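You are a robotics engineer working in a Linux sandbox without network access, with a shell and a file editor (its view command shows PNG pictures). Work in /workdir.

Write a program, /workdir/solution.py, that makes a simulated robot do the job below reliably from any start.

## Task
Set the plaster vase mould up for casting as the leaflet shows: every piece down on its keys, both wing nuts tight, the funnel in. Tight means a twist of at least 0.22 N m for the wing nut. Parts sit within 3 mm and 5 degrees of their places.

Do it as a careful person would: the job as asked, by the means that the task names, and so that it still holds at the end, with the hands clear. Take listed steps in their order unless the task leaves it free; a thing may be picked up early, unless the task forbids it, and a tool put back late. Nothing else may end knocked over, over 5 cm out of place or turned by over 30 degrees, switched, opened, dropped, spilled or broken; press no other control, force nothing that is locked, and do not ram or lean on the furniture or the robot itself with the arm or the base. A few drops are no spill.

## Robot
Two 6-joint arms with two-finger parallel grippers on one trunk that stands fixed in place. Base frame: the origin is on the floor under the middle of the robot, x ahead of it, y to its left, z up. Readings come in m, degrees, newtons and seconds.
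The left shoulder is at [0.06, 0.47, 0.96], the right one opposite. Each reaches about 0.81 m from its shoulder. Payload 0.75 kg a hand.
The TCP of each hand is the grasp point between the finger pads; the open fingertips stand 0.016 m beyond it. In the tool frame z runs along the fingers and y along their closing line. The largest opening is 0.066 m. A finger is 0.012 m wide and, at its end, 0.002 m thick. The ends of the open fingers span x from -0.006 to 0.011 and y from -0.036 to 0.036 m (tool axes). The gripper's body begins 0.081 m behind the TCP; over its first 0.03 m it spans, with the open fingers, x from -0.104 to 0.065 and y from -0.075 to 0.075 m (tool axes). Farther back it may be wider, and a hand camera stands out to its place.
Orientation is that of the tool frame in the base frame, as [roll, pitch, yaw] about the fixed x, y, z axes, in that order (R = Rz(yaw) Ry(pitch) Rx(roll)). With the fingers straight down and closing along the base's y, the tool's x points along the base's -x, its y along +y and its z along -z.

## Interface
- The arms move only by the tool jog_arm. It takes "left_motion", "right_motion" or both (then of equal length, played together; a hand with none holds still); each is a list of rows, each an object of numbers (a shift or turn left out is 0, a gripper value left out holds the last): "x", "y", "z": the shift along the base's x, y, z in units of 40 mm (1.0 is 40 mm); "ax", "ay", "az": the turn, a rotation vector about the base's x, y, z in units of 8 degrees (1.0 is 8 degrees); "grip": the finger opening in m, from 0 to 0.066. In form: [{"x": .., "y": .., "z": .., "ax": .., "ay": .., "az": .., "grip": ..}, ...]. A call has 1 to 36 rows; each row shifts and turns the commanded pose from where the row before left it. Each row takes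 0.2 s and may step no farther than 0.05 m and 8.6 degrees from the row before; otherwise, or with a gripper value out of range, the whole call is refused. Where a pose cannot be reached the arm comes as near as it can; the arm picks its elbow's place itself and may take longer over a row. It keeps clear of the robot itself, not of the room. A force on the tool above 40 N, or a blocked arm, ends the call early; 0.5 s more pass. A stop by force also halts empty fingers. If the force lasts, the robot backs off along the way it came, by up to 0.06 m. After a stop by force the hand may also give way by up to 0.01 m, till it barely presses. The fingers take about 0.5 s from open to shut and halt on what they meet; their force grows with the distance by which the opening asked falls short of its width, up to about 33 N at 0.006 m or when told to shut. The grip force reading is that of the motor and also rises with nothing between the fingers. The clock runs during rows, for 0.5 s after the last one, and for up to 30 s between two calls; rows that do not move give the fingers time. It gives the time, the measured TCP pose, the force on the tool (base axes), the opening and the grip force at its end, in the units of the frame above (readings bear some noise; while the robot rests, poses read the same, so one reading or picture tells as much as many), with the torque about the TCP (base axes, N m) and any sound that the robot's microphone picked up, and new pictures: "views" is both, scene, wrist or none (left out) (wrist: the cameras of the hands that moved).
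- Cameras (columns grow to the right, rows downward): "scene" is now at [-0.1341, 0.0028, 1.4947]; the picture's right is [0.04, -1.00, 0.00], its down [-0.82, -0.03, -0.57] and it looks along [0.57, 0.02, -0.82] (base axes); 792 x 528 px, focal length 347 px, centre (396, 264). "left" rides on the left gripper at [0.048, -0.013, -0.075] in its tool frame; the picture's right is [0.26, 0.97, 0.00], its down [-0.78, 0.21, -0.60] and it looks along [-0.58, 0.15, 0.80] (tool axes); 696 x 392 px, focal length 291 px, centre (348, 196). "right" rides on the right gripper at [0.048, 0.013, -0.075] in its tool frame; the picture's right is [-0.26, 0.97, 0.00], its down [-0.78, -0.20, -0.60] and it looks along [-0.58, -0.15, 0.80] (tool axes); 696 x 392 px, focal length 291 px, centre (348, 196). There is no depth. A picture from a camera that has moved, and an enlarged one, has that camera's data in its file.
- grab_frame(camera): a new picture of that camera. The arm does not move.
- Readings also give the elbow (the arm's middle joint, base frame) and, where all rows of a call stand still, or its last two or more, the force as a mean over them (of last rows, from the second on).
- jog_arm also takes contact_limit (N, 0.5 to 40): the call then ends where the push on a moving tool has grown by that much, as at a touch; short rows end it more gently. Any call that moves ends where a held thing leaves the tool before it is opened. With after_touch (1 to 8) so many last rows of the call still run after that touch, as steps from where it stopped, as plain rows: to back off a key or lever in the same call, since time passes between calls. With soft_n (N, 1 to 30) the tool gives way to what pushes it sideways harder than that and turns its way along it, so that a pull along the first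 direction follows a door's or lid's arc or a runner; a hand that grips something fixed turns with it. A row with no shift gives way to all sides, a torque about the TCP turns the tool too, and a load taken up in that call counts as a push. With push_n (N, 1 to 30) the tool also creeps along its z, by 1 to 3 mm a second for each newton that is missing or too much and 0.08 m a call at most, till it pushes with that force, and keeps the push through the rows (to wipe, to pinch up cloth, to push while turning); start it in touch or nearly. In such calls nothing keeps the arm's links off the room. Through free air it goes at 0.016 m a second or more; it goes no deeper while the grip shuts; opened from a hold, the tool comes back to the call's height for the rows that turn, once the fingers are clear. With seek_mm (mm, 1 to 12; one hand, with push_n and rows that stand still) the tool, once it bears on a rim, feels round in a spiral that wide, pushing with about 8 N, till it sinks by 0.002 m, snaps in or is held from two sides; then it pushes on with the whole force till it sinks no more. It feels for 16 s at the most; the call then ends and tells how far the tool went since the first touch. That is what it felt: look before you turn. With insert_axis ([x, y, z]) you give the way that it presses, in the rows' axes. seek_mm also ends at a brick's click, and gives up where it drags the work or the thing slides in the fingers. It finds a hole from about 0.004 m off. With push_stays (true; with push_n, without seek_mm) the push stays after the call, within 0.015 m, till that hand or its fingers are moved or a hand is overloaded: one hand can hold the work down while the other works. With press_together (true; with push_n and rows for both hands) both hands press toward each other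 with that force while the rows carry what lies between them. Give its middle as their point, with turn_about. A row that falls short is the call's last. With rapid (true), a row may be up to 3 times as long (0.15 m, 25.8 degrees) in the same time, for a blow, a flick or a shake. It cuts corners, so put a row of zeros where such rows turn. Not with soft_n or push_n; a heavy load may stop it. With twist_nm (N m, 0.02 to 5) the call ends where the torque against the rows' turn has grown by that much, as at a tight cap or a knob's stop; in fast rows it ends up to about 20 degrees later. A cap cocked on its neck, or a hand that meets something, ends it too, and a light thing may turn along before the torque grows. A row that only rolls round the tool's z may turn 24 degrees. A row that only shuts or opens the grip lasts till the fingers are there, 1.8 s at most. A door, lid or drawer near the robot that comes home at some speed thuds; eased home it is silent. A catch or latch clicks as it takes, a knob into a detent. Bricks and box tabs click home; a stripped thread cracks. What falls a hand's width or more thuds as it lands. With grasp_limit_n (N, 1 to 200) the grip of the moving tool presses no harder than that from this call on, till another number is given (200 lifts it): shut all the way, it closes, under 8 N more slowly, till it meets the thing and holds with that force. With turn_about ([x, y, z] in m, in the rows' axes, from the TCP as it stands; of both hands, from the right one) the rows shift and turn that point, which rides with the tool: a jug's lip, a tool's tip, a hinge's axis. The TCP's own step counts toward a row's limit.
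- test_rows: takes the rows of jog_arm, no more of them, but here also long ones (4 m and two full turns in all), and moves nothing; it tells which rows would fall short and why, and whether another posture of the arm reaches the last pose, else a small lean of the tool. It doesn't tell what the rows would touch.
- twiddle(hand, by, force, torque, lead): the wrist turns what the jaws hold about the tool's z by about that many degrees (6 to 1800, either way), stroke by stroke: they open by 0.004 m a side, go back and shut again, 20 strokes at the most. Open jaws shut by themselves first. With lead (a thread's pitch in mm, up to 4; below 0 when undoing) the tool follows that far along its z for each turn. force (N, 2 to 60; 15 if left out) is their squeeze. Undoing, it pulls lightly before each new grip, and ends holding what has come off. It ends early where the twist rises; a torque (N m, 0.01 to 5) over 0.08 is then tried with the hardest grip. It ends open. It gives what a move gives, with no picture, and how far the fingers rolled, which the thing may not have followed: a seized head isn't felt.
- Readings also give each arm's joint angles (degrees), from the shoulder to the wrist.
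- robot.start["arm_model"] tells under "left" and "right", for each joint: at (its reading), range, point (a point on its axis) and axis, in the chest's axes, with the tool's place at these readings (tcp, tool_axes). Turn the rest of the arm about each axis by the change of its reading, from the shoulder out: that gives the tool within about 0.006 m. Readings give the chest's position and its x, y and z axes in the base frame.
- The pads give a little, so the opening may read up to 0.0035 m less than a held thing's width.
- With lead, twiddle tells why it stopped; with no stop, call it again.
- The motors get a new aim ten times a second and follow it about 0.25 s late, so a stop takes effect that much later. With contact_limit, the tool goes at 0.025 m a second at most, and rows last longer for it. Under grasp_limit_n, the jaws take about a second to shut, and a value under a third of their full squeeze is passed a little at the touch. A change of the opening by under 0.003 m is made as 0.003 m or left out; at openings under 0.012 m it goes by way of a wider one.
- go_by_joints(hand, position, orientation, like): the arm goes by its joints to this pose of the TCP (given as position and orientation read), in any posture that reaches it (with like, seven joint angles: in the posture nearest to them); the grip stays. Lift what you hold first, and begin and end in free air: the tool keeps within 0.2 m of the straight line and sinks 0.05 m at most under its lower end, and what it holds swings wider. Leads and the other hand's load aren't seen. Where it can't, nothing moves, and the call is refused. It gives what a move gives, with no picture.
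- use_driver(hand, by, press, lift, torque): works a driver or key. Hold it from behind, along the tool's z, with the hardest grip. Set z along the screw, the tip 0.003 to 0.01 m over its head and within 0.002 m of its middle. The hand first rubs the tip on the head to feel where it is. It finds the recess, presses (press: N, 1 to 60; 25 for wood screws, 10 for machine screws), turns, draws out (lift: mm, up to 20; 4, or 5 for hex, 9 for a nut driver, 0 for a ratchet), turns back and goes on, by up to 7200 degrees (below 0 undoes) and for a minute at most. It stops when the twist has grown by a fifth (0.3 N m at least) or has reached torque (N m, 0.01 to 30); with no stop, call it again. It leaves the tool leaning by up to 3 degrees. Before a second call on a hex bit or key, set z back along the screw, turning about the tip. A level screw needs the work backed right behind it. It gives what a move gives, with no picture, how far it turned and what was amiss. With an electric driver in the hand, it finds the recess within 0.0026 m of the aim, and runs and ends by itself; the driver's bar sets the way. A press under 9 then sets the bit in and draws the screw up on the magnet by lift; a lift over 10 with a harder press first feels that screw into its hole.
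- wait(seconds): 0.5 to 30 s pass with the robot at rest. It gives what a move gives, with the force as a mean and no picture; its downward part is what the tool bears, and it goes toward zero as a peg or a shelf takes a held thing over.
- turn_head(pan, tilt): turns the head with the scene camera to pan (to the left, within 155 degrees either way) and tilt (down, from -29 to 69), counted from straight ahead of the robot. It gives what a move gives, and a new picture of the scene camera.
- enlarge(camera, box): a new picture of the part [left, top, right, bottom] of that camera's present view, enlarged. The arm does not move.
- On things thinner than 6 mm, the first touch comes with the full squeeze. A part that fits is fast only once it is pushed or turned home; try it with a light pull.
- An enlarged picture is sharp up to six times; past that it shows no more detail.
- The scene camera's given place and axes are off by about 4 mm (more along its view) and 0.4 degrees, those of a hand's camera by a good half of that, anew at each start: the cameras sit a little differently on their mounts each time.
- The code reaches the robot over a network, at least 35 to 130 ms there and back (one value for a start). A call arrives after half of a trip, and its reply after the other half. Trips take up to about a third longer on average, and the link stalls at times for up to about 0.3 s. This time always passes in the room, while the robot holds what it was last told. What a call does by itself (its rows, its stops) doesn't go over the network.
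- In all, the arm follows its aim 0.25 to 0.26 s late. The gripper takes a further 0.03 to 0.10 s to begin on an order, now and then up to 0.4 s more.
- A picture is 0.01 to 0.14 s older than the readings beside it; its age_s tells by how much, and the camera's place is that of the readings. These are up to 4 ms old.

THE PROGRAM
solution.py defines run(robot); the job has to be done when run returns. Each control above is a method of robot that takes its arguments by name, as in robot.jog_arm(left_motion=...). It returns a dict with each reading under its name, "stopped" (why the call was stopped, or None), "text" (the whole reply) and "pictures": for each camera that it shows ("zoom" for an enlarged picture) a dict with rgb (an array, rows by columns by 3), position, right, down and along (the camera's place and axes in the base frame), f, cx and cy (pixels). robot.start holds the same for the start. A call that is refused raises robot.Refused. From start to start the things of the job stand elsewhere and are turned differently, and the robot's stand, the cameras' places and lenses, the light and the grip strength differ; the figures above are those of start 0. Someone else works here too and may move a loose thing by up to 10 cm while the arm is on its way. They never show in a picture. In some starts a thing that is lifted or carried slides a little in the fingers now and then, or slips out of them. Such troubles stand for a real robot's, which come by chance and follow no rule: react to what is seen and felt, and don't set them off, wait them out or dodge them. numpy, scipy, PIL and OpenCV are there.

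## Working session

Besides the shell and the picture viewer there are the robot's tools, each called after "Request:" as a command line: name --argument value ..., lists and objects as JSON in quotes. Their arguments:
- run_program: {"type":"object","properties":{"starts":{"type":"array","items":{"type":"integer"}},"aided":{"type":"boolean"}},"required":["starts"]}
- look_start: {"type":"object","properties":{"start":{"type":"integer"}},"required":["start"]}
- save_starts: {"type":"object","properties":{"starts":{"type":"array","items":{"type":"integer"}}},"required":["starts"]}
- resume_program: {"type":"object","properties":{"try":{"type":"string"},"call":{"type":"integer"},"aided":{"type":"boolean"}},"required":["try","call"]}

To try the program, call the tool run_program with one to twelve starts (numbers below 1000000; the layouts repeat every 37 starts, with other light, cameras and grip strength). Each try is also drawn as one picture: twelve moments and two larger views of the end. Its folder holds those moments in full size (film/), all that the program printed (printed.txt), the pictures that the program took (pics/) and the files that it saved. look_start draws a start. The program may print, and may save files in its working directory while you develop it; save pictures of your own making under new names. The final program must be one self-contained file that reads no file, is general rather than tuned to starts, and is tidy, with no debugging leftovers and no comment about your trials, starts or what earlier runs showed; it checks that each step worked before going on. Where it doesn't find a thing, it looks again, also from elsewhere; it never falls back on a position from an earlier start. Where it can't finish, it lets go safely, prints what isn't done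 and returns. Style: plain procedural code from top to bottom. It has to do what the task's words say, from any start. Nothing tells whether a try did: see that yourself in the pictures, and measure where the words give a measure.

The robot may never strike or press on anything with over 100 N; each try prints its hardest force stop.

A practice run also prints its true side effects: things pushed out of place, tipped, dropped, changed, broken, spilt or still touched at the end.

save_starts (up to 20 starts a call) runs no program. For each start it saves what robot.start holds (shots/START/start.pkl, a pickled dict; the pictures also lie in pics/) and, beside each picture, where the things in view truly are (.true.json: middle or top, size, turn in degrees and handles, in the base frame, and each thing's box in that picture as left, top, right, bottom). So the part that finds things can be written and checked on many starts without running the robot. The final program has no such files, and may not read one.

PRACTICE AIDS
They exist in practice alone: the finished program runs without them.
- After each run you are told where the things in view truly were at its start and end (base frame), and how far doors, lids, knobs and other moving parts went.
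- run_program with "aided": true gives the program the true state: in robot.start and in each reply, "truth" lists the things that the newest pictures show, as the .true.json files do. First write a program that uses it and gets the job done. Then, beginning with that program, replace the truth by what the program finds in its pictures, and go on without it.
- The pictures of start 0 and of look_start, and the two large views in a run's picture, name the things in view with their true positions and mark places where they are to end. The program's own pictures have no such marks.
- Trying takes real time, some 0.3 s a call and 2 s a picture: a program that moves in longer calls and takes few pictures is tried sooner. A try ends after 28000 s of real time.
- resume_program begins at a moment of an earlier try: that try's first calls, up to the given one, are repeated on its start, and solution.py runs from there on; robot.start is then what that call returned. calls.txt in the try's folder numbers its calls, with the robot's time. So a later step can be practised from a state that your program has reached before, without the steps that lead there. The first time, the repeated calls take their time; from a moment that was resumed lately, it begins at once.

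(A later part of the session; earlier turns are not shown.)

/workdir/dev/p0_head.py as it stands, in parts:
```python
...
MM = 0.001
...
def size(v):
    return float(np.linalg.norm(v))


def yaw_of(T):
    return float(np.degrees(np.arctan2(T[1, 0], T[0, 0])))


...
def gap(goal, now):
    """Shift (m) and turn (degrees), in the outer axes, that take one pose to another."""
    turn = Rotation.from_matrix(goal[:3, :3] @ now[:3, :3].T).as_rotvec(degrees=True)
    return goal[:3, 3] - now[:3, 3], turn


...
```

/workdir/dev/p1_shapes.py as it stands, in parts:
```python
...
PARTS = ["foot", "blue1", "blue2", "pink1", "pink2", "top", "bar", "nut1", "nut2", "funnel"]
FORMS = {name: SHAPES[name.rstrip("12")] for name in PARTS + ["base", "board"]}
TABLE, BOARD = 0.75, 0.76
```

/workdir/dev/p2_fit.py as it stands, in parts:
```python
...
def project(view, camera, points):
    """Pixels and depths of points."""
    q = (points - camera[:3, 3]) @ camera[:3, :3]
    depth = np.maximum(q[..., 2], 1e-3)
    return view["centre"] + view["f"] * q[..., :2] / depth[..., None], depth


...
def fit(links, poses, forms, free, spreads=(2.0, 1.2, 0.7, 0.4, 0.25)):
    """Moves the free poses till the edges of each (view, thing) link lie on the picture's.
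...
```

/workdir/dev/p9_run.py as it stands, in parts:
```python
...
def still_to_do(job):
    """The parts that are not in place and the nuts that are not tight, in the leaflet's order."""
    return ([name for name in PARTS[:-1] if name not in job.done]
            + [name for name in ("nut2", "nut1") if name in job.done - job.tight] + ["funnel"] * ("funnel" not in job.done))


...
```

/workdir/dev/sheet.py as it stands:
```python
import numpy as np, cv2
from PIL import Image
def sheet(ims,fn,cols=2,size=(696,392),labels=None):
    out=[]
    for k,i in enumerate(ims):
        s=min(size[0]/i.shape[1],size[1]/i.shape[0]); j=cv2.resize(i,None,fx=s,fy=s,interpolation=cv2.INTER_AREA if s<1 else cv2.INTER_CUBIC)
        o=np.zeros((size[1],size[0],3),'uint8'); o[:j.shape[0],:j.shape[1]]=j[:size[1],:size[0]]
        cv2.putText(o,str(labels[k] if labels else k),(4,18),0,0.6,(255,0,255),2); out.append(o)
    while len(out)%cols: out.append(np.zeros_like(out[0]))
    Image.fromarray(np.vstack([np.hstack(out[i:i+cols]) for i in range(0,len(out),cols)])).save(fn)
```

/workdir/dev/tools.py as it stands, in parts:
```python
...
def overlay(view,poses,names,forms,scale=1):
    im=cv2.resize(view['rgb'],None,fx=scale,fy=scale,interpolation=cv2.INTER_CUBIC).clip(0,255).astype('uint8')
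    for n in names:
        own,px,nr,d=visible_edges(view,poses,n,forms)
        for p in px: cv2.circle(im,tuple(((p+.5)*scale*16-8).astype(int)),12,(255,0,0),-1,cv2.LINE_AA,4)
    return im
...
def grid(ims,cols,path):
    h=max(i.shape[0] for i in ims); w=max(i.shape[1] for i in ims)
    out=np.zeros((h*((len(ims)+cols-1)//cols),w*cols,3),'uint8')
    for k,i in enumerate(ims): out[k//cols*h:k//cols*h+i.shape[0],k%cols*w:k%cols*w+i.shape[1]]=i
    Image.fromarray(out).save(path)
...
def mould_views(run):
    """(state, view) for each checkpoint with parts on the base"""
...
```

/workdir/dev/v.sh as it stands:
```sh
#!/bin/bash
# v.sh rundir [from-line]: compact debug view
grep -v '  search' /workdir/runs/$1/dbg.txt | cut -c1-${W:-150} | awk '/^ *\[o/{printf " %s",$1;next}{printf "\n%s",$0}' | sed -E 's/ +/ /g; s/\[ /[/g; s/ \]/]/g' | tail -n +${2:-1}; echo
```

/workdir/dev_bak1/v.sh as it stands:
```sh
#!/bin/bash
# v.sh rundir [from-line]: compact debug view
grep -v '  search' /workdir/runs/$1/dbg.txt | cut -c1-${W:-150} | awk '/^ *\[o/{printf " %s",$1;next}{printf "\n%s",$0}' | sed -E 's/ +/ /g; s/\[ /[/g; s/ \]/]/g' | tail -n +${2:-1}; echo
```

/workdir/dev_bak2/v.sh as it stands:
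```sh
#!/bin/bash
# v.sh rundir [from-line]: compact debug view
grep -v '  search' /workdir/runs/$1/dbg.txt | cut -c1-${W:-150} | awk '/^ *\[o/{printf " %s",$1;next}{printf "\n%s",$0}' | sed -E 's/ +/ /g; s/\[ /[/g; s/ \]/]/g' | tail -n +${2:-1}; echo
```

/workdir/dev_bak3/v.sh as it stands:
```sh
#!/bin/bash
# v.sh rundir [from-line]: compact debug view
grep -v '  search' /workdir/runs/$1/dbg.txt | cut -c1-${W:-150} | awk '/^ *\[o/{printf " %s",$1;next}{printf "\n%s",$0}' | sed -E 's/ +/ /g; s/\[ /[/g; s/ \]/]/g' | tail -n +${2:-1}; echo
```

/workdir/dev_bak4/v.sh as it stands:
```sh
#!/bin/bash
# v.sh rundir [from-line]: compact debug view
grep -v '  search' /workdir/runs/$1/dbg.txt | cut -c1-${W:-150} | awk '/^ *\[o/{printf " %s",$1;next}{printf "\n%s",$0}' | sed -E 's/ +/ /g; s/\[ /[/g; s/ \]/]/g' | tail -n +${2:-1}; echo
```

```bash
cd /workdir/dev; cat tools.py | head -70; cat t_top.py; cat t_mock.py | head -90; cat ed.py
```

```text
import sys,json,pickle,glob,time
sys.path.insert(0,'/workdir/dev')
from sheet import sheet
from PIL import Image
for _f in sorted(glob.glob('/workdir/dev/p[0-9]_*.py')): exec(compile(open(_f).read(),_f,'exec'))
np.set_printoptions(precision=4,suppress=True,linewidth=170)
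def loadpic(path):
    c=json.load(open(path+'.json')); c['rgb']=np.array(Image.open(path+'.png').convert('RGB')); return c
def overlay(view,poses,names,forms,scale=1):
    im=cv2.resize(view['rgb'],None,fx=scale,fy=scale,interpolation=cv2.INTER_CUBIC).clip(0,255).astype('uint8')
    for n in names:
        own,px,nr,d=visible_edges(view,poses,n,forms)
        for p in px: cv2.circle(im,tuple(((p+.5)*scale*16-8).astype(int)),12,(255,0,0),-1,cv2.LINE_AA,4)
    return im
def tpose(t):
    return flat(t['centre'][0],t['centre'][1],t['foot_top_z'][0],t['yaw'])
KIND={'mould clamp base':'base','white mould foot':'foot','blue mould half':'blue','pink mould half':'pink','yellow mould top':'top','wooden clamp bar':'bar','green slip funnel':'funnel','wing nut':'nut','mould ware board':'board'}
def truth(things):
    P={}
    for t in things:
        k=KIND.get(t['name'])
        if k is None: continue
        if k in('blue','pink','nut'): k+='2' if k+'1' in P else '1'
        P[k]=tpose(t)
    return P
def start_truth(s): return truth(json.load(open(f'/workdir/shots/{s%37}/pics/000_scene.true.json'))['things'])
def read_pose(r,h):
    T=np.eye(4); T[:3,:3]=Rotation.from_euler('xyz',r[h+'_orientation'],degrees=True).as_matrix(); T[:3,3]=r[h+'_position']; return T
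def plan_view(P,title='',extra=()):
    im=np.full((330,620,3),255,'uint8'); px=lambda p:(int(310-p[1]*600),int(330-(p[0]-.18)*600))
    for n,T in list(P.items())+list(extra):
        k=n.rstrip('12*')
        if k not in SHAPES: continue
        d=SHAPES[k]['dims']/2
        c=carry(T,np.array([[1,1,0],[1,-1,0],[-1,-1,0],[-1,1,0]])*d)
        col=(255,0,0) if n.endswith('*') else {'blue':(0,0,255),'pink':(255,0,255),'top':(200,200,0),'funnel':(0,160,0),'bar':(140,70,0),'board':(255,170,0)}.get(k,(0,0,0))
        cv2.polylines(im,[np.array([px(p) for p in c])],True,col,1,cv2.LINE_AA)
        if k in('blue','pink'):
            c=carry(T,[[0,0,0],[.028,0,0]]); cv2.line(im,px(c[0]),px(c[1]),(255,0,0))
        if k=='board': cv2.circle(im,px(carry(T,[.2,0,0])),9,col)
    for y in(.47,-.47): cv2.circle(im,px((.06,y)),int(.59*600),(180,180,180))
    cv2.putText(im,title,(5,15),0,.5,(0,0,0)); return im
def grid(ims,cols,path):
    h=max(i.shape[0] for i in ims); w=max(i.shape[1] for i in ims)
    out=np.zeros((h*((len(ims)+cols-1)//cols),w*cols,3),'uint8')
    for k,i in enumerate(ims): out[k//cols*h:k//cols*h+i.shape[0],k%cols*w:k%cols*w+i.shape[1]]=i
    Image.fromarray(out).save(path)
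def dbg(*a): DBG.append(' '.join(str(x) for x in a))
def show(*a,**k): pass
def keep_sight(*a): pass
class Replay:
    def __init__(self,run,call):
        self.dir=f'/workdir/runs/{run}/pics/'; self.call=call
        self.first=int(open(f'/workdir/runs/{run}/first').read()) if glob.glob(f'/workdir/runs/{run}/first') else 0
    def pic(self,cam):
        self.call+=1; return loadpic(self.dir+f'{self.call-self.first:03d}_{cam}')
    def grab_frame(self,camera): return {'pictures':{camera:self.pic(camera)}}
    def enlarge(self,camera,box): return {'pictures':{'zoom':self.pic('zoom')}}
def load_sight(run,f,done):
    kind,poses,arm,args=pickle.load(open(f,'rb')); call=int(f[:-4].split('_')[-1])
    st=pickle.load(open(sorted(glob.glob(f'/workdir/runs/{run}/state_*.pkl'))[0],'rb'))
    return kind,SimpleNamespace(robot=Replay(run,call),poses=poses,done=set(done),whole=st['whole'],arms=[arm]),arm,args
class Seq:
    """robot that replays the given pictures"""
    def __init__(self,paths): self.paths=list(paths)
    def grab_frame(self,camera): return {'pictures':{camera:loadpic(self.paths.pop(0))}}
    def enlarge(self,camera,box): return {'pictures':{'zoom':loadpic(self.paths.pop(0))}}
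def sights(run):
    """all sights of a run, by order: (file, kind, job, arm, args)"""
    import os
exec(open('/workdir/dev/tools.py').read())
import os
run='021_start4'; d=f'/workdir/runs/{run}/'; ims=[]
arms=[new_arm(pickle.load(open('/workdir/shots/4/start.pkl','rb')),h) for h in('left','right')]
pics=sorted((os.path.basename(p)[:-4] for p in glob.glob(d+'pics/*.png')),key=lambda p:int(p.split('_')[0]))
zs={int(p.split('_')[0]):p for p in pics if p.endswith('zoom')}
firsts=[n for n in zs if n-1 not in zs and n+1 in zs and n+2 in zs]
sts=[pickle.load(open(f,'rb')) for f in sorted(glob.glob(d+'state_*.pkl'),key=lambda f:int(f[:-4].split('_')[-1]))]
for n,st in list(zip(firsts,sts))[2:14:2]:
    tiles=[make_view(loadpic(d+'pics/'+zs[n+k]),'head',np.eye(4)) for k in range(3)]
    poses={k:v for k,v in st['poses'].items() if k!='funnel'}; t0=time.time(); DBG.clear()
    print(find_missing(poses,['funnel'],[(t,(.48,y)) for t,y in zip(tiles,(.28,0,-.28))]),DBG,round(time.time()-t0,1))
    if 'funnel' in poses:
        T=poses['funnel']
        w=workable(poses,'funnel',T,all_ways(arms,'funnel')); print(len(w),[(round(c,1),a.name,(T@h)[:3,2].round(2)) for c,a,h in w[:3]])
        P=foresee(poses|{'base':flat(.43,.02,BOARD,-90)},flat(.43,.02,BOARD,-90),'funnel'); print('seat',seating_cost(arms,poses,flat(.43,.02,BOARD,-90),'funnel'))
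        im=overlay(tiles[2],poses,['funnel'],FORMS,2); px=project(tiles[2],poses['head'],T[None,:3,3])[0][0].astype(int)*2
        ims.append(im[max(0,px[1]-170):px[1]+130,max(0,px[0]-150):px[0]+150])
grid(ims,6,'/tmp/b.png')
"""t_mock.py N..: runs the whole program on an ideal arm with stubbed sight, to catch exceptions, limits and collisions"""
__name__='x'; exec(open('/workdir/dev/t_plan.py').read())
import tempfile; os.chdir(tempfile.mkdtemp())
PLAY=PLAY*0
class Refused(Exception): pass
class Mock:
    Refused=Refused
    def __init__(self,s):
        self.start=pickle.load(open(f'/workdir/shots/{s%12}/start.pkl','rb')); self.r={k:v for k,v in self.start.items() if k!='pictures'}
        self.arms={h:new_arm(self.start,h) for h in('left','right')}; self.cmd={h:read_pose(self.start,h) for h in self.arms}
        self.q={h:np.array(self.start[h+'_joint angles'])[JOINTS] for h in self.arms}; self.t=0; self.bad=[]; self.twist=0
    def put(self,h):
        a=self.arms[h]; q=self.q[h]=solve_joints(a,self.cmd[h],self.q[h],False); T=forward(a,q)[0]
        if size(gap(T,self.cmd[h])[0])>.002 or np.any(q<a.limits[:,0]) or np.any(q>a.limits[:,1]): self.bad.append((STEP[0],h,q.round().tolist()))
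        q=q-SAG; T=forward(a,q)[0]; job=JOB[0]
        self.n=getattr(self,'n',0)+1
        if job and 'base' in job.poses and self.n%4==0:
            arm=job.arms[h=='right']; c=min(clearance(arm,nudged(T,*arm.error),gripper(arm.width),obstacles({k:v for k,v in job.poses.items()},BOARD-.012,arm.held or TARGET[0] if TARGET[0]!='base' else None)))
            if c<0 and TARGET[0]!='base': self.bad.append((STEP[0],h,'hit',round(c*1000)))
        self.r[h+'_position']=T[:3,3].tolist(); self.r[h+'_orientation']=Rotation.from_matrix(T[:3,:3]).as_euler('xyz',degrees=True).tolist(); self.r[h+'_joint angles']=np.insert(q,2,0).tolist()
    def jog_arm(self,views=None,left_motion=None,right_motion=None,**o):
        for h,rows in(('left',left_motion),('right',right_motion)):
            for row in rows or []:
                d=np.array([row[k] for k in 'xyz'])*.04; t=np.array([row['a'+k] for k in 'xyz'])*8
                assert size(d)<=.05 and size(t)<=8.6 and len(rows)<=36
                self.cmd[h]=nudged(self.cmd[h],d,t); self.put(h)
                if 'grip' in row: assert 0<=row['grip']<=.066; self.r[h+'_width']=row['grip'] or WIDTH[0]
            self.t+=.2*len(rows or [])
            self.r[h+'_moment']=[0,0,.5 if TIGHT[0] else .04]
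        self.t+=.5; return self.r|{'stopped':None,'text':'','time_s':round(self.t)}
    def go_by_joints(self,hand,position,orientation):
        self.cmd[hand]=read_pose({'a_position':position,'a_orientation':orientation},'a'); self.put(hand); return self.r|{'stopped':None,'text':'','time_s':round(self.t)}
JOB=[None]; WIDTH=[0]; TARGET=[None]; TIGHT=[0]; STEP=['']
def find_board(job): job.poses.update(LAY); JOB[0]=job; return True
def survey(job): TARGET[0]=None; return []
def find_mount(job,arm): arm.mount=arm.told_mount
def checkpoint(job,tag): STEP[0]=tag[:12]
def sight_thing(job,arm,name,again): return True
def sight_load(job,arm,anchors,again): return True
_reach=reach_for
def reach_for(job,arm,name,hold,hover): WIDTH[0]=.007 if name=='base' else width_at(name,hold); TARGET[0]=name; return _reach(job,arm,name,hold,hover)
_work=work_nut
def work_nut(job,name): WIDTH[0]=.018; TARGET[0]=name; TIGHT[0]=name in job.done; return _work(job,name)
_line=line_up
def lower_to(job,arm,T,anchors): glide(job,arm,T@arm.hold,.004); return 0.
_put=put_on
def put_on(job,arm,seat):
    if arm.held=='nut1': job.poses['top']=nudged(job.poses['top'],(.0015,0,0))
    return _put(job,arm,seat)
for s in map(int,sys.argv[1:]):
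    LAY=layout(s); JOB[0]=None; m=Mock(s); DBG.clear(); t0=time.time(); print('==',s); run(m)
    print(round(time.time()-t0),'s',[d for d in DBG if d[0] not in ' C' and not d.startswith(('SEAT','FERRY'))]); seen={}
    for b in m.bad: seen.setdefault(b[:2]+(b[2]=='hit',),[]).append(b[2:])
    for k,v in seen.items(): print('  BAD',k,len(v),min(v,key=lambda x:x[-1]) if k[2] else v[len(v)//2])
def edit(f,*pairs):
    s=open(f).read()
    for a,b in pairs:
        if isinstance(a,tuple):
            i=s.index(a[0]); j=s.index(a[1],i) if a[1] else len(s); s=s[:i]+b+s[j:]
        else:
            assert s.count(a)==1,(f,a,s.count(a)); s=s.replace(a,b)
    open(f,'w').write(s)
```

```bash
cd /workdir/dev; ls ../runs/023_start45/ | grep state | tr '\n' ' '; ls ../runs/023_start45/pics | grep png | sed -n 60,100p | tr '\n' ' '; W=150 ./v.sh 023_start45 | grep -n -A14 "SEAT blue1" | head -40
```

```text
state_110.pkl state_141.pkl state_151.pkl state_190.pkl state_214.pkl state_22.pkl state_238.pkl state_262.pkl state_286.pkl state_310.pkl state_334.pkl state_358.pkl state_382.pkl state_406.pkl state_430.pkl state_454.pkl state_478.pkl state_52.pkl state_82.pkl 196_zoom.png 197_zoom.png 198_zoom.png 199_zoom.png 201_left.png 203_left.png 205_left.png 208_left.png 212_right.png 214_right.png 217_right.png 219_right.png 222_zoom.png 223_zoom.png 224_zoom.png 225_zoom.png 227_left.png 230_left.png 232_left.png 234_left.png 238_right.png 241_right.png 243_right.png 245_right.png 248_zoom.png 249_zoom.png 250_zoom.png 251_zoom.png 253_left.png 256_left.png 258_left.png 260_left.png 264_right.png 267_right.png 269_right.png 271_right.png 274_zoom.png 275_zoom.png 276_zoom.png 277_zoom.png 279_left.png 90:SEAT blue1 left 0.5 308.8
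91- thing [-9.8 -14.4 0.1] [-0. 0. 2.8] blue1:0.19/230 foot:0.83/307 pink1:0.91/109 base:0.88/413 board:0.95/578 [o023]
92- sight 0.18 [-4.2 -0.4 -2.5] [2.6 -2.8 -3.5] off [-0. 0.3 0.1] [0.2 -0.2 -0.1] L
93-SETBACK 1 blue1 318.8
94- firm [o024]
95-CALL 151 ['blue1'] missing [] 329.6
96:SEAT blue1 left 1.2 329.6
97- thing [0.9 -0.8 -0.2] [-0.1 -0. -0.4] blue1:0.95/230 foot:0.84/152 base:0.92/215 board:0.90/538 [o025]
98- sight 0.91 [-4.1 -0.7 -3.1] [2.7 -2.9 -2.8] off [0.4 0. -0.] [0.2 -0.1 -0.] L
99- thing [0.5 -0.4 -0.3] [-0.1 0. -0.2] blue1:1.00/229 foot:0.58/158 base:0.92/205 board:0.92/534 [o026]
100- sight 0.95 [-3.9 -0.9 -3.6] [2.7 -2.8 -3.1] off [0.3 -0.2 -0.5] [-0. 0.1 -0.3] 
101- settle 1.8 [1.5 -0.6 0.9] [-0.3 -0.4 0.1]
102- reach blue1 short -1.3 [-0. 1.1 -1.3]
103- grip blue1 width 0.0554 32.5
104-STOPPED 355.0 stopped in row 10 (left hand): the held thing left the tool; the commanded pose is now the measured one []
105-SETBACK 2 blue1 355.0
106-LOST blue1 [0.5281 0.1482 0.8773] 0.0 355.0
107- gone blue1 0.31
108- firm [o027] [o028]
109- sight 0.86 [0.1 1. 1.1] [2.4 -2.8 -2.8] off [-0.5 -0.6 -0.] [0.1 0.1 0.1] [o029]
110- sight 0.91 [-2.1 -0.3 -1.2] [2.6 -2.7 -2.2] off [-0.5 -0.5 -0.9] [0. 0.1 0.1] [o030]
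```

```bash
cd /workdir/dev; python3 - <<'E'
exec(open('tools.py').read())
d='/workdir/runs/023_start45/pics/'
import os
L=sorted(glob.glob(d+'*.png'),key=lambda p:int(os.path.basename(p).split('_')[0])); print([os.path.basename(p)[:-4] for p in L[38:62]])
st=pickle.load(open('/workdir/runs/023_start45/state_190.pkl','rb')); print({k:(v[:3,3].round(3).tolist(),round(yaw_of(v))) for k,v in st['poses'].items()})
print([t for t in json.load(open(d+'196_zoom.true.json'))['things'] if 'blue' in t['name']] if os.path.exists(d+'196_zoom.true.json') else None)
a=np.array(Image.open(d+'196_zoom.png').convert('RGB')); b=np.array(Image.open(d+'201_left.png').convert('RGB'))
grid([a,b],2,'/tmp/a.png')
E
```

```text
['132_zoom', '133_zoom', '137_left', '140_left', '146_left', '147_zoom', '150_left', '151_zoom', '155_left', '156_zoom', '164_zoom', '165_zoom', '166_zoom', '167_zoom', '171_left', '175_zoom', '176_zoom', '177_zoom', '178_zoom', '183_left', '186_left', '196_zoom', '197_zoom', '198_zoom']
{'head': ([-0.133, -0.001, 1.501], -90), 'board': ([0.479, 0.025, 0.749], -91), 'base': ([0.403, -0.001, 0.759], 95), 'foot': ([0.403, -0.002, 0.773], 95), 'blue2': ([0.584, 0.303, 0.76], -1), 'pink1': ([0.382, 0.207, 0.759], -1), 'pink2': ([0.484, 0.305, 0.76], -1), 'top': ([0.575, -0.177, 0.76], 89), 'funnel': ([0.411, -0.144, 0.76], -8), 'bar': ([0.526, 0.383, 0.758], 179), 'nut1': ([0.322, -0.234, 0.76], 120), 'nut2': ([0.495, -0.248, 0.76], 167)}
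None
```

View /tmp/a.png

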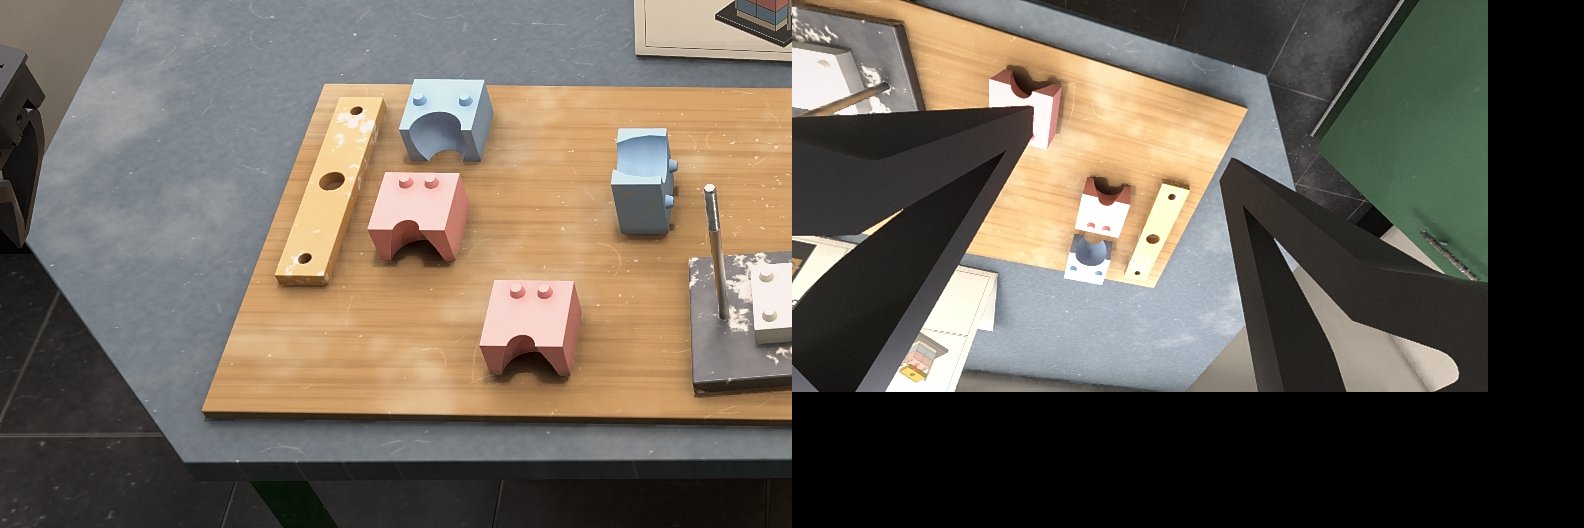

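```bash
cd /workdir/dev; python3 - <<'E'
exec(open('tools.py').read())
for s in range(37,49):
    fs=sorted(glob.glob(f'/workdir/runs/023_start{s}/state_*.pkl'),key=lambda f:int(f[:-4].split('_')[-1]))[:22]
    sts=[pickle.load(open(f,'rb')) for f in fs]
    print(s,round(yaw_of(sts[-1]['poses']['base'])),' '.join('%.1f,%.1f,%.1f'%(*np.degrees(st['poses']['base'][:2,2]),(st['poses']['base'][2,3]-BOARD)/MM) for st in sts[::2]))
E
```

```text
37 90 0.3,-0.1,-0.6 0.4,-0.0,-0.7 0.3,-0.0,-0.3 0.3,-0.0,-0.5 0.2,-0.0,-0.6 0.2,-0.0,-0.6 0.2,-0.0,-0.6 0.3,-0.1,-0.5 0.4,-0.1,-0.4 0.4,-0.1,-0.4
38 85 0.2,0.3,-0.6 0.2,0.1,-0.2 0.2,0.1,-0.5 0.2,0.1,-0.6 0.2,0.1,-0.7 0.2,0.1,-0.6 0.3,0.1,-0.5 0.3,0.1,-0.5 0.3,0.1,-0.4 0.4,0.1,-0.5 0.4,0.1,-0.5
39 82 0.3,0.1,-0.7 0.5,0.1,-0.8 0.4,-0.0,-0.3 0.4,-0.0,-0.5 0.4,0.0,-0.5 0.4,-0.0,-0.5 0.2,-0.0,-0.0 0.1,0.0,-0.1 0.4,-0.0,-0.3 0.6,-0.0,-0.4
40 -134 -0.1,-0.2,0.1 -0.2,-0.2,0.1 -0.1,-0.1,-0.2 -0.2,-0.1,-0.3 -0.2,-0.2,-0.5 -0.2,-0.1,-0.5 -0.2,-0.1,-0.6 0.0,-0.1,-0.0 0.1,-0.1,-0.1
41 92 0.4,0.3,-0.9 0.5,0.2,-0.9 0.4,0.1,-0.4 0.4,0.1,-0.7 0.4,0.1,-0.7 0.4,0.1,-0.7 0.5,0.1,-0.7 0.5,0.1,-0.5 0.6,0.1,-0.5
42 83 0.1,-0.2,0.6 0.1,-0.2,0.3 0.0,-0.2,0.6 0.0,-0.2,0.8 -0.0,-0.2,0.9 0.0,-0.2,1.0 0.1,-0.2,1.1 0.1,-0.2,0.3 0.2,-0.2,0.5
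43 59 0.2,-0.1,0.3 0.1,-0.2,-0.2 0.1,-0.2,-0.3 0.1,-0.2,-0.5 0.1,-0.1,-0.5 0.2,-0.2,-0.6 0.3,-0.2,-0.6 0.3,-0.2,-0.7 0.3,-0.2,-0.7 0.4,-0.2,-0.7 0.4,-0.2,-0.7
44 93 0.3,-0.0,-0.6 0.5,-0.1,-0.7 0.3,-0.1,-0.3 0.3,-0.1,-0.4 0.3,-0.2,-0.5 0.4,-0.2,-0.4 0.2,-0.1,-0.0 0.4,-0.2,-0.1 0.5,-0.2,-0.1
45 95 0.3,0.1,-0.5 0.4,0.0,-0.4 0.3,0.0,-0.3 0.4,0.0,-0.5 0.4,0.0,-0.6 0.4,0.0,-0.7 0.4,0.0,-0.8 0.4,0.0,-0.8 0.4,0.0,-0.8 0.4,0.0,-0.8
46 96 0.5,-0.1,-0.9 0.5,-0.1,-1.0 0.5,-0.1,-1.0 0.3,-0.1,-0.2 0.4,-0.2,-0.4 0.4,-0.2,-0.4 0.3,-0.2,-0.4 0.4,-0.3,-0.4 0.3,-0.3,-0.2 0.4,-0.3,-0.4 0.5,-0.3,-0.3
47 86 0.4,0.0,-1.0 0.3,-0.1,-0.3 0.5,-0.1,-0.6 0.5,-0.1,-0.9 0.5,-0.1,-1.0 0.5,-0.1,-1.0 0.5,-0.1,-1.1 0.2,-0.0,-0.1 0.5,-0.0,-0.2 0.5,-0.1,-0.3
48 85 0.2,0.0,-0.1 0.2,0.0,0.0 0.2,0.0,-0.2 0.1,0.0,-0.3 0.1,0.0,-0.2 0.1,0.0,-0.1 -0.0,0.1,-0.0 0.1,-0.0,-0.0 0.2,0.0,-0.1 0.2,0.0,-0.0
```

```bash
cd /workdir/dev; f(){ echo "== $1"; W=135 ./v.sh 023_start$1 | grep -B$3 -A$4 -m1 "$2" | sed -E 's/ off \[.*\] \[[^]]*\]//' | cut -c1-125; }; f 41 "SETBACK 1" 7 1; f 42 "SETBACK 1" 4 1; f 43 "SETBACK 1" 4 1; f 47 "SETBACK 2" 5 2; f 46 "SETBACK 1" 4 1; f 39 "SETBACK 1" 6 1;  f 43 "SETBACK 4" 14 1
```

```text
== 41

mount left 0.95 [0.39 1.31 -0.49] [-0.14 0.03 -0.12] [o001]
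mount right 0.94 [1.89 0.52 0.51] [0. 0.08 0.13] [o002]
CALL 22 ['foot'] missing [] 53.0
DRAW
 thing [9.6 3.7 0.1] [0. -0. 3.8] top:0.15/236 base:0.98/118 board:1.00/128 [o003]
 sight 0.14 [0.4 1.2 1.6] [-0. 0.6 0.1] 
SETBACK 1 foot 66.7
CALL 33 ['foot'] missing [] 77.0
== 42
CALL 175 ['pink2'] missing [] 356.2
SEAT pink2 left 0.6 356.2
 thing [0.8 -1.6 0.1] [0. -0. -2.1] pink2:0.22/194 board:1.00/160 [o032]
 sight 0.21 [-10.3 16.3 -7.1] [-2.5 -3.2 0.8] 
SETBACK 1 pink2 364.4
 firm [o033]
== 43
 thing [-0. -2.1 -0.2] [0.1 -0. 0.4] bar:1.00/250 nut1:1.00/7 funnel:0.88/251 board:0.69/360 [o045]
 sight 0.96 [-5.6 5.6 -4.1] [1.9 -5.2 -3.8] L
 thing [2.6 -1.9 0.2] [-0. -0.1 -2.9] bar:0.46/428 nut1:0.33/197 nut2:0.00/18 funnel:0.00/5 board:0.74/176 [o046]
 sight 0.45 [-14.9 25.7 -2.4] [1.8 -4.7 -6.5] 
SETBACK 1 bar 500.5
 gone bar 0.29
== 47
CALL 334 ['bar'] missing [] 618.6
 TRUTH funnel [0.605, -0.228, 0.776] [0.75, 0.802] 18.0 belief off [-16. 4. 10.]
SEAT bar right 1.3 618.6
 thing [-5.6 -2.6 -0.] [-0. -0. -0.5] bar:0.31/232 foot:0.95/188 blue1:0.87/143 pink1:0.84/83 base:0.99/275 board:0.99/311 [o
 sight 0.3 [-4.5 -4.2 1.3] [0.5 2.4 -0.6] L
SETBACK 2 bar 630.3
 firm top:1.00[0.7 0.7] [o060]
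CALL 345 ['bar'] missing [] 641.1
== 46
CALL 52 ['foot'] missing [] 136.0
FERRY pink2 left 0.7 [0.357 0.278] 136.0
 thing [-1.4 -10.3 -0.] [0. 0. -0.5] pink2:0.35/158 foot:0.84/94 blue1:0.99/196 blue2:0.98/241 pink1:0.98/150 board:1.00/204 
 sight 0.33 [-1.8 9.1 1.5] [-0.7 -0.7 -2.1] L
SETBACK 1 foot 148.9
CALL 62 ['foot'] missing [] 159.7
== 39
 settle 4.3 [-0.1 0.5 -6.1] [0.2 -0.8 2.5]
 settle 2.7 [-2.7 0.7 -3.7] [-0. 0.3 0.1]
 settle 0.8 [-0.8 0.1 0.8] [-0. 0. -0.]
 STROKE h 6.6 seen 6.3 w 0.017 0.017 turn 179 q6 162.0 idle 0.08 M [-0.07] [([0.396, -0.056, 0.908], 69.0), ([0.387, 0.096, 0
 thing [-0. 0.3 -3.4] [-0.4 -1. -0.1] nut2:0.54/202 base:0.37/215 foot:0.87/23 blue1:0.97/29 pink1:0.37/35 top:0.47/75 bar:0.
 sight 0.51 [11.5 -18.2 -3.6] [0.9 0.5 4.3] 
SETBACK 1 nut2 989.1
 gone base 0.33
== 43
 load Hfunnel:0.81/85 base:0.36/59 pink1:0.00/12 top:0.08/61 bar:0.42/254 nut1:0.88/114 nut2:0.92/182 board:0.98/315 [o116]
 sight 0.72 [1.2 9. -1.5] [2.9 -3.8 -4.2] 
 hold 0.85 [0.1 0. 0.] [-0. 0.1 0.]
 load Hfunnel:0.42/90 base:0.43/54 blue1:0.73/15 pink1:1.00/30 top:0.96/77 bar:0.32/250 nut1:0.16/37 nut2:0.75/216 board:0.99
 sight 0.59 [0.9 9.2 0.4] [2.7 -2.9 -4.5] 
 hold 0.86 [-0. -0. -0.] [0. -0. -0.]
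 load Hfunnel:0.45/86 base:0.45/51 blue1:0.75/12 pink1:1.00/28 top:0.93/75 bar:0.29/247 nut1:0.11/36 nut2:0.90/211 board:0.99
 sight 0.62 [0.8 9. 0.4] [2.7 -3. -4.5] 
 hold 0.85 [0.1 0. 0.] [-0. 0. 0.]
 load Hfunnel:0.33/81 base:0.44/48 blue1:0.56/9 pink1:1.00/26 top:0.94/72 bar:0.27/247 nut1:0.42/43 nut2:0.75/210 board:0.99/
 sight 0.57 [1.2 9.3 0.1] [2.6 -2.8 -4.7] 
 hold 0.86 [-0. -0. -0.] [0. -0. 0.]
 load Hfunnel:0.31/80 base:0.46/46 blue1:0.56/9 pink1:1.00/26 top:0.96/72 bar:0.25/246 nut1:0.17/42 nut2:0.90/209 board:0.99/
 sight 0.58 [1.1 9.3 0.1] [2.5 -2.9 -4.7] 
SETBACK 4 funnel 1321.7
PUT BACK funnel 1321.7
```

```bash
cd /workdir/dev; W=150 ./v.sh 023_start43 | grep -E "firm .*bar" | tail -9 | cut -c1-70;  W=150 ./v.sh 023_start43 | grep -A12 "LINE UP" | cut -c1-130; cat o.py; grep -n "def mould_views" -A14 tools.py
```

```text
 firm top:0.99[-0.9 1.3] bar:0.98[0.2 1.3]
 firm top:1.00[-1.2 1.2] bar:0.97[-0.1 1.2]
 firm top:0.99[-1.4 1.1] bar:0.86[2.5 1.7]
 firm top:0.98[-1.3 1.1] bar:0.87[2.6 1.7]
 firm top:0.98[-1.4 1.1] bar:0.85[2.6 1.7]
 firm top:0.99[-1.6 1.1] bar:0.85[2.4 1.8]
 firm top:1.00[-1.8 1.1] bar:0.85[2. 1.6]
 firm top:0.99[-1.7 1.1] bar:0.98[-0.7 1.2]
 firm top:0.98[-1.7 1.2] bar:0.96[-0.8 1.2]
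LINE UP left [-0.6 0.8] [0.6 0.8] 1085.2
 thing [-0.2 -1.1 -2.9] [-0.8 1.2 -0.3] bar:0.97/194 base:0.91/75 top:1.00/107 nut1:0.91/258 [o098]
 sight 0.93 [2.3 8.8 -1.6] [2.4 -2.2 -4.9] off [0.8 1.4 -2.7] [-0. 0.9 -0.1] L
 thing [0.2 -0.3 -0.1] [-0.8 -1. -0.1] bar:0.96/192 base:0.92/71 top:1.00/105 nut1:0.87/249 [o099]
 sight 0.92 [2.1 9. -1.7] [2.4 -2.2 -5.] off [-0.2 0.3 -0.1] [-0. -0. -0.2] 
 settle 1.9 [1.1 1.3 -0.9] [-0.6 -1.1 0.3]
 reach bar short -0.3 [0.3 0.5 -0.3]
 grip bar width 0.0354 25.7
 firm top:0.99[-1.4 1.1] bar:0.86[2.5 1.7]
 mould nut1 0.92 1 [0.4 0. 0.1] [0.5 -0.7 122.6]
 mould nut2 0.93 1 [0.3 0.8 1.3] [0.3 -1.8 93.2] [o100]
CALL 570 ['nut2'] missing [] 1117.5
 TRUTH base [0.471, 0.142, 0.834] [0.76, 0.908] -120.0 belief off [1. 12. -1.]
"""o.py run n n n ...: stacks overlay pictures into /tmp/a.png (S = scale)"""
import sys,glob,os
from PIL import Image
ims=[Image.open(glob.glob(f'/workdir/runs/{sys.argv[1]}/o{int(k):03d}_*.jpg')[0]) for k in sys.argv[2:]]
W=1500; x=y=h=0; pos=[]
for i in ims:
    if x+i.width>W: x=0; y+=h; h=0
    pos.append((x,y)); x+=i.width; h=max(h,i.height)
out=Image.new('RGB',(max(p[0]+i.width for p,i in zip(pos,ims)),y+h))
for p,i in zip(pos,ims): out.paste(i,p)
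s=float(os.environ.get('S',1)); out.resize((int(out.width*s),int(out.height*s)),Image.LANCZOS).save('/tmp/a.png')
83:def mould_views(run):
84-    """(state, view) for each checkpoint with parts on the base"""
85-    import os
86-    d=f'/workdir/runs/{run}/'
87-    pics=sorted((os.path.basename(p)[:-4] for p in glob.glob(d+'pics/*.png')),key=lambda p:int(p.split('_')[0]))
88-    zs={int(p.split('_')[0]):p for p in pics if p.endswith('zoom')}
89-    last=[zs[n] for n in zs if all(n-k in zs for k in (1,2,3)) and n+1 not in zs]
90-    sts=[pickle.load(open(f,'rb')) for f in sorted(glob.glob(d+'state_*.pkl'),key=lambda f:int(f[:-4].split('_')[-1]))]
91-    sts=[s for s in sts if any(on_mould(s['poses'],n) for n in PARTS)]
92-    return [(s,make_view(loadpic(d+'pics/'+p),'head',np.eye(4))) for s,p in zip(sts,last)]
93-def stack_offsets(s,view):
94-    poses=dict(s['poses']); names=[n for n in PARTS[:7] if n in s['done']]
95-    for n in names: poses[n]=seat_of(poses,n)@flat(0,0,0,180*(abs(wrap(yaw_of(poses[n])-yaw_of(seat_of(poses,n))))>90))
96-    seats={n:poses[n] for n in names}
97-    free={'head':(poses['head'],(4,4,4,.4,.4,.4))}|{n:(poses[n],(2,2,.05,.05,.05,2)) for n in names}
```

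```bash
cd /workdir/dev; python3 - <<'E'
exec(open('tools.py').read())
for s in range(37,49):
    fs=sorted(glob.glob(f'/workdir/runs/023_start{s}/state_*.pkl'),key=lambda f:int(f[:-4].split('_')[-1]))[:24]
    sts=[pickle.load(open(f,'rb')) for f in fs]; out=[]
    for a,b in zip(sts,sts[1:]):
        d,t=gap(b['poses']['base'],a['poses']['base'])
        if size(d)>.003 or abs(t[2])>2: out.append('%s:%d,%d,%d°'%(still_to_do(SimpleNamespace(**a))[0],d[0]/MM,d[1]/MM,t[2]))
    print(s,' '.join(out),'end',sts[-1]['poses']['base'][:2,3].round(3))
E
grep -c "TRUTH base" ../runs/023_start*/dbg.txt | tr '\n' ' ' | sed 's#../runs/023_start##g; s#/dbg.txt##g'; grep -h "TRUTH" ../runs/023_start*/dbg.txt | grep -v "TRUTH base" | sed -E 's/ +/ /g' | awk '{k=$2} c[k]++<3' | cut -c1-120
```

```text
37 foot:-124,-50,0° end [0.399 0.041]
38 foot:-124,-53,-5° nut1:-2,2,1° nut2:-2,-3,-1° end [0.399 0.043]
39 foot:-129,-67,-1° nut1:-9,7,5° nut2:-17,-11,-10° end [0.37  0.007]
40 foot:-88,47,57° nut2:-3,7,4° end [0.38  0.023]
41 foot:-99,-59,0° nut2:-3,2,2° end [0.428 0.028]
42 foot:-14,47,1° nut2:-16,5,-8° end [0.393 0.123]
43 foot:-36,29,-30° nut1:-3,0,-1° nut2:-3,4,2° end [0.471 0.155]
44 foot:-96,34,0° nut1:-8,8,4° end [ 0.363 -0.017]
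45 foot:-74,-13,0° end [ 0.403 -0.001]
46 foot:-127,30,0° nut1:-4,9,3° nut2:5,0,2° end [ 0.355 -0.023]
47 foot:-33,-18,0° nut1:-6,-5,-3° end [0.428 0.019]
48 foot:-127,-5,0° nut1:-7,1,-3° nut2:3,0,-1° end [0.388 0.1  ]
37:15 38:0 39:0 40:0 41:0 42:0 43:10 44:0 45:0 46:0 47:0 48:0  TRUTH foot [0.39, 0.28, 0.772] [0.76, 0.783] -90.0 belief off [-6. 11. -0.]
 TRUTH blue [0.49, 0.26, 0.781] [0.76, 0.801] -90.0 belief off [-6. 11. -0.]
 TRUTH blue [0.59, 0.36, 0.781] [0.76, 0.801] 0.0 belief off [-6. 12. -0.]
 TRUTH pink [0.59, 0.26, 0.781] [0.76, 0.801] 90.0 belief off [-6. 11. -0.]
 TRUTH pink [0.49, 0.36, 0.781] [0.76, 0.801] 0.0 belief off [-6. 11. -0.]
 TRUTH bar [0.336, 0.045, 0.766] [0.76, 0.772] -101.0 belief off [-5. 10. -0.]
 TRUTH funnel [0.578, -0.129, 0.786] [0.76, 0.812] -4.0 belief off [-4. 11. -0.]
 TRUTH nut [0.598, -0.072, 0.77] [0.76, 0.78] 29.0 belief off [-5. 11. -0.]
 TRUTH foot [0.39, 0.28, 0.772] [0.76, 0.783] -90.0 belief off [-6. 11. -0.]
 TRUTH blue [0.49, 0.26, 0.781] [0.76, 0.801] -90.0 belief off [-6. 11. -0.]
 TRUTH pink [0.59, 0.26, 0.781] [0.76, 0.801] 90.0 belief off [-6. 11. -0.]
 TRUTH bar [0.447, 0.438, 0.766] [0.76, 0.772] 0.0 belief off [-7. 11. -0.]
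 TRUTH funnel [0.578, -0.129, 0.786] [0.76, 0.812] -4.0 belief off [-4. 11. 0.]
 TRUTH nut [0.598, -0.072, 0.77] [0.76, 0.78] 29.0 belief off [-5. 11. -0.]
 TRUTH foot [0.39, 0.28, 0.772] [0.76, 0.783] -90.0 belief off [-6. 11. -0.]
 TRUTH bar [0.447, 0.438, 0.766] [0.76, 0.772] 0.0 belief off [-7. 11. -0.]
 TRUTH nut [0.598, -0.072, 0.77] [0.76, 0.78] 29.0 belief off [-5. 11. -0.]
 TRUTH top [0.407, 0.031, 0.872] [0.864, 0.88] -91.0 belief off [-5. 10. -1.]
 TRUTH top [0.407, 0.031, 0.872] [0.864, 0.88] -91.0 belief off [-5. 10. -1.]
 TRUTH top [0.406, 0.031, 0.872] [0.864, 0.88] -91.0 belief off [-4. 10. -1.]
 TRUTH funnel [0.536, -0.218, 0.786] [0.76, 0.812] -3.0 belief off [-3. 11. -1.]
```

```bash
cd /workdir/dev; python3 - <<'E'
exec(open('tools.py').read())
mv=mould_views('023_start43'); ims=[]
for k,(s,v) in enumerate(mv):
    if s['calls'] in (552,570,691,738):
        P=dict(s['poses']); fit([(v,n) for n in ['base']+PARTS[:6]],P,FORMS,{'head':(P['head'],(4,4,4,.4,.4,.4))})
        c=project(v,P['head'],P['bar'][None,:3,3])[0][0].astype(int)
        im=overlay(v,P,['bar','top'],FORMS,2); ims.append(im[max(0,2*c[1]-240):2*c[1]+240,max(0,2*c[0]-380):2*c[0]+380])
grid(ims,2,'/tmp/a.png')
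E
```

```text
(no output)
```

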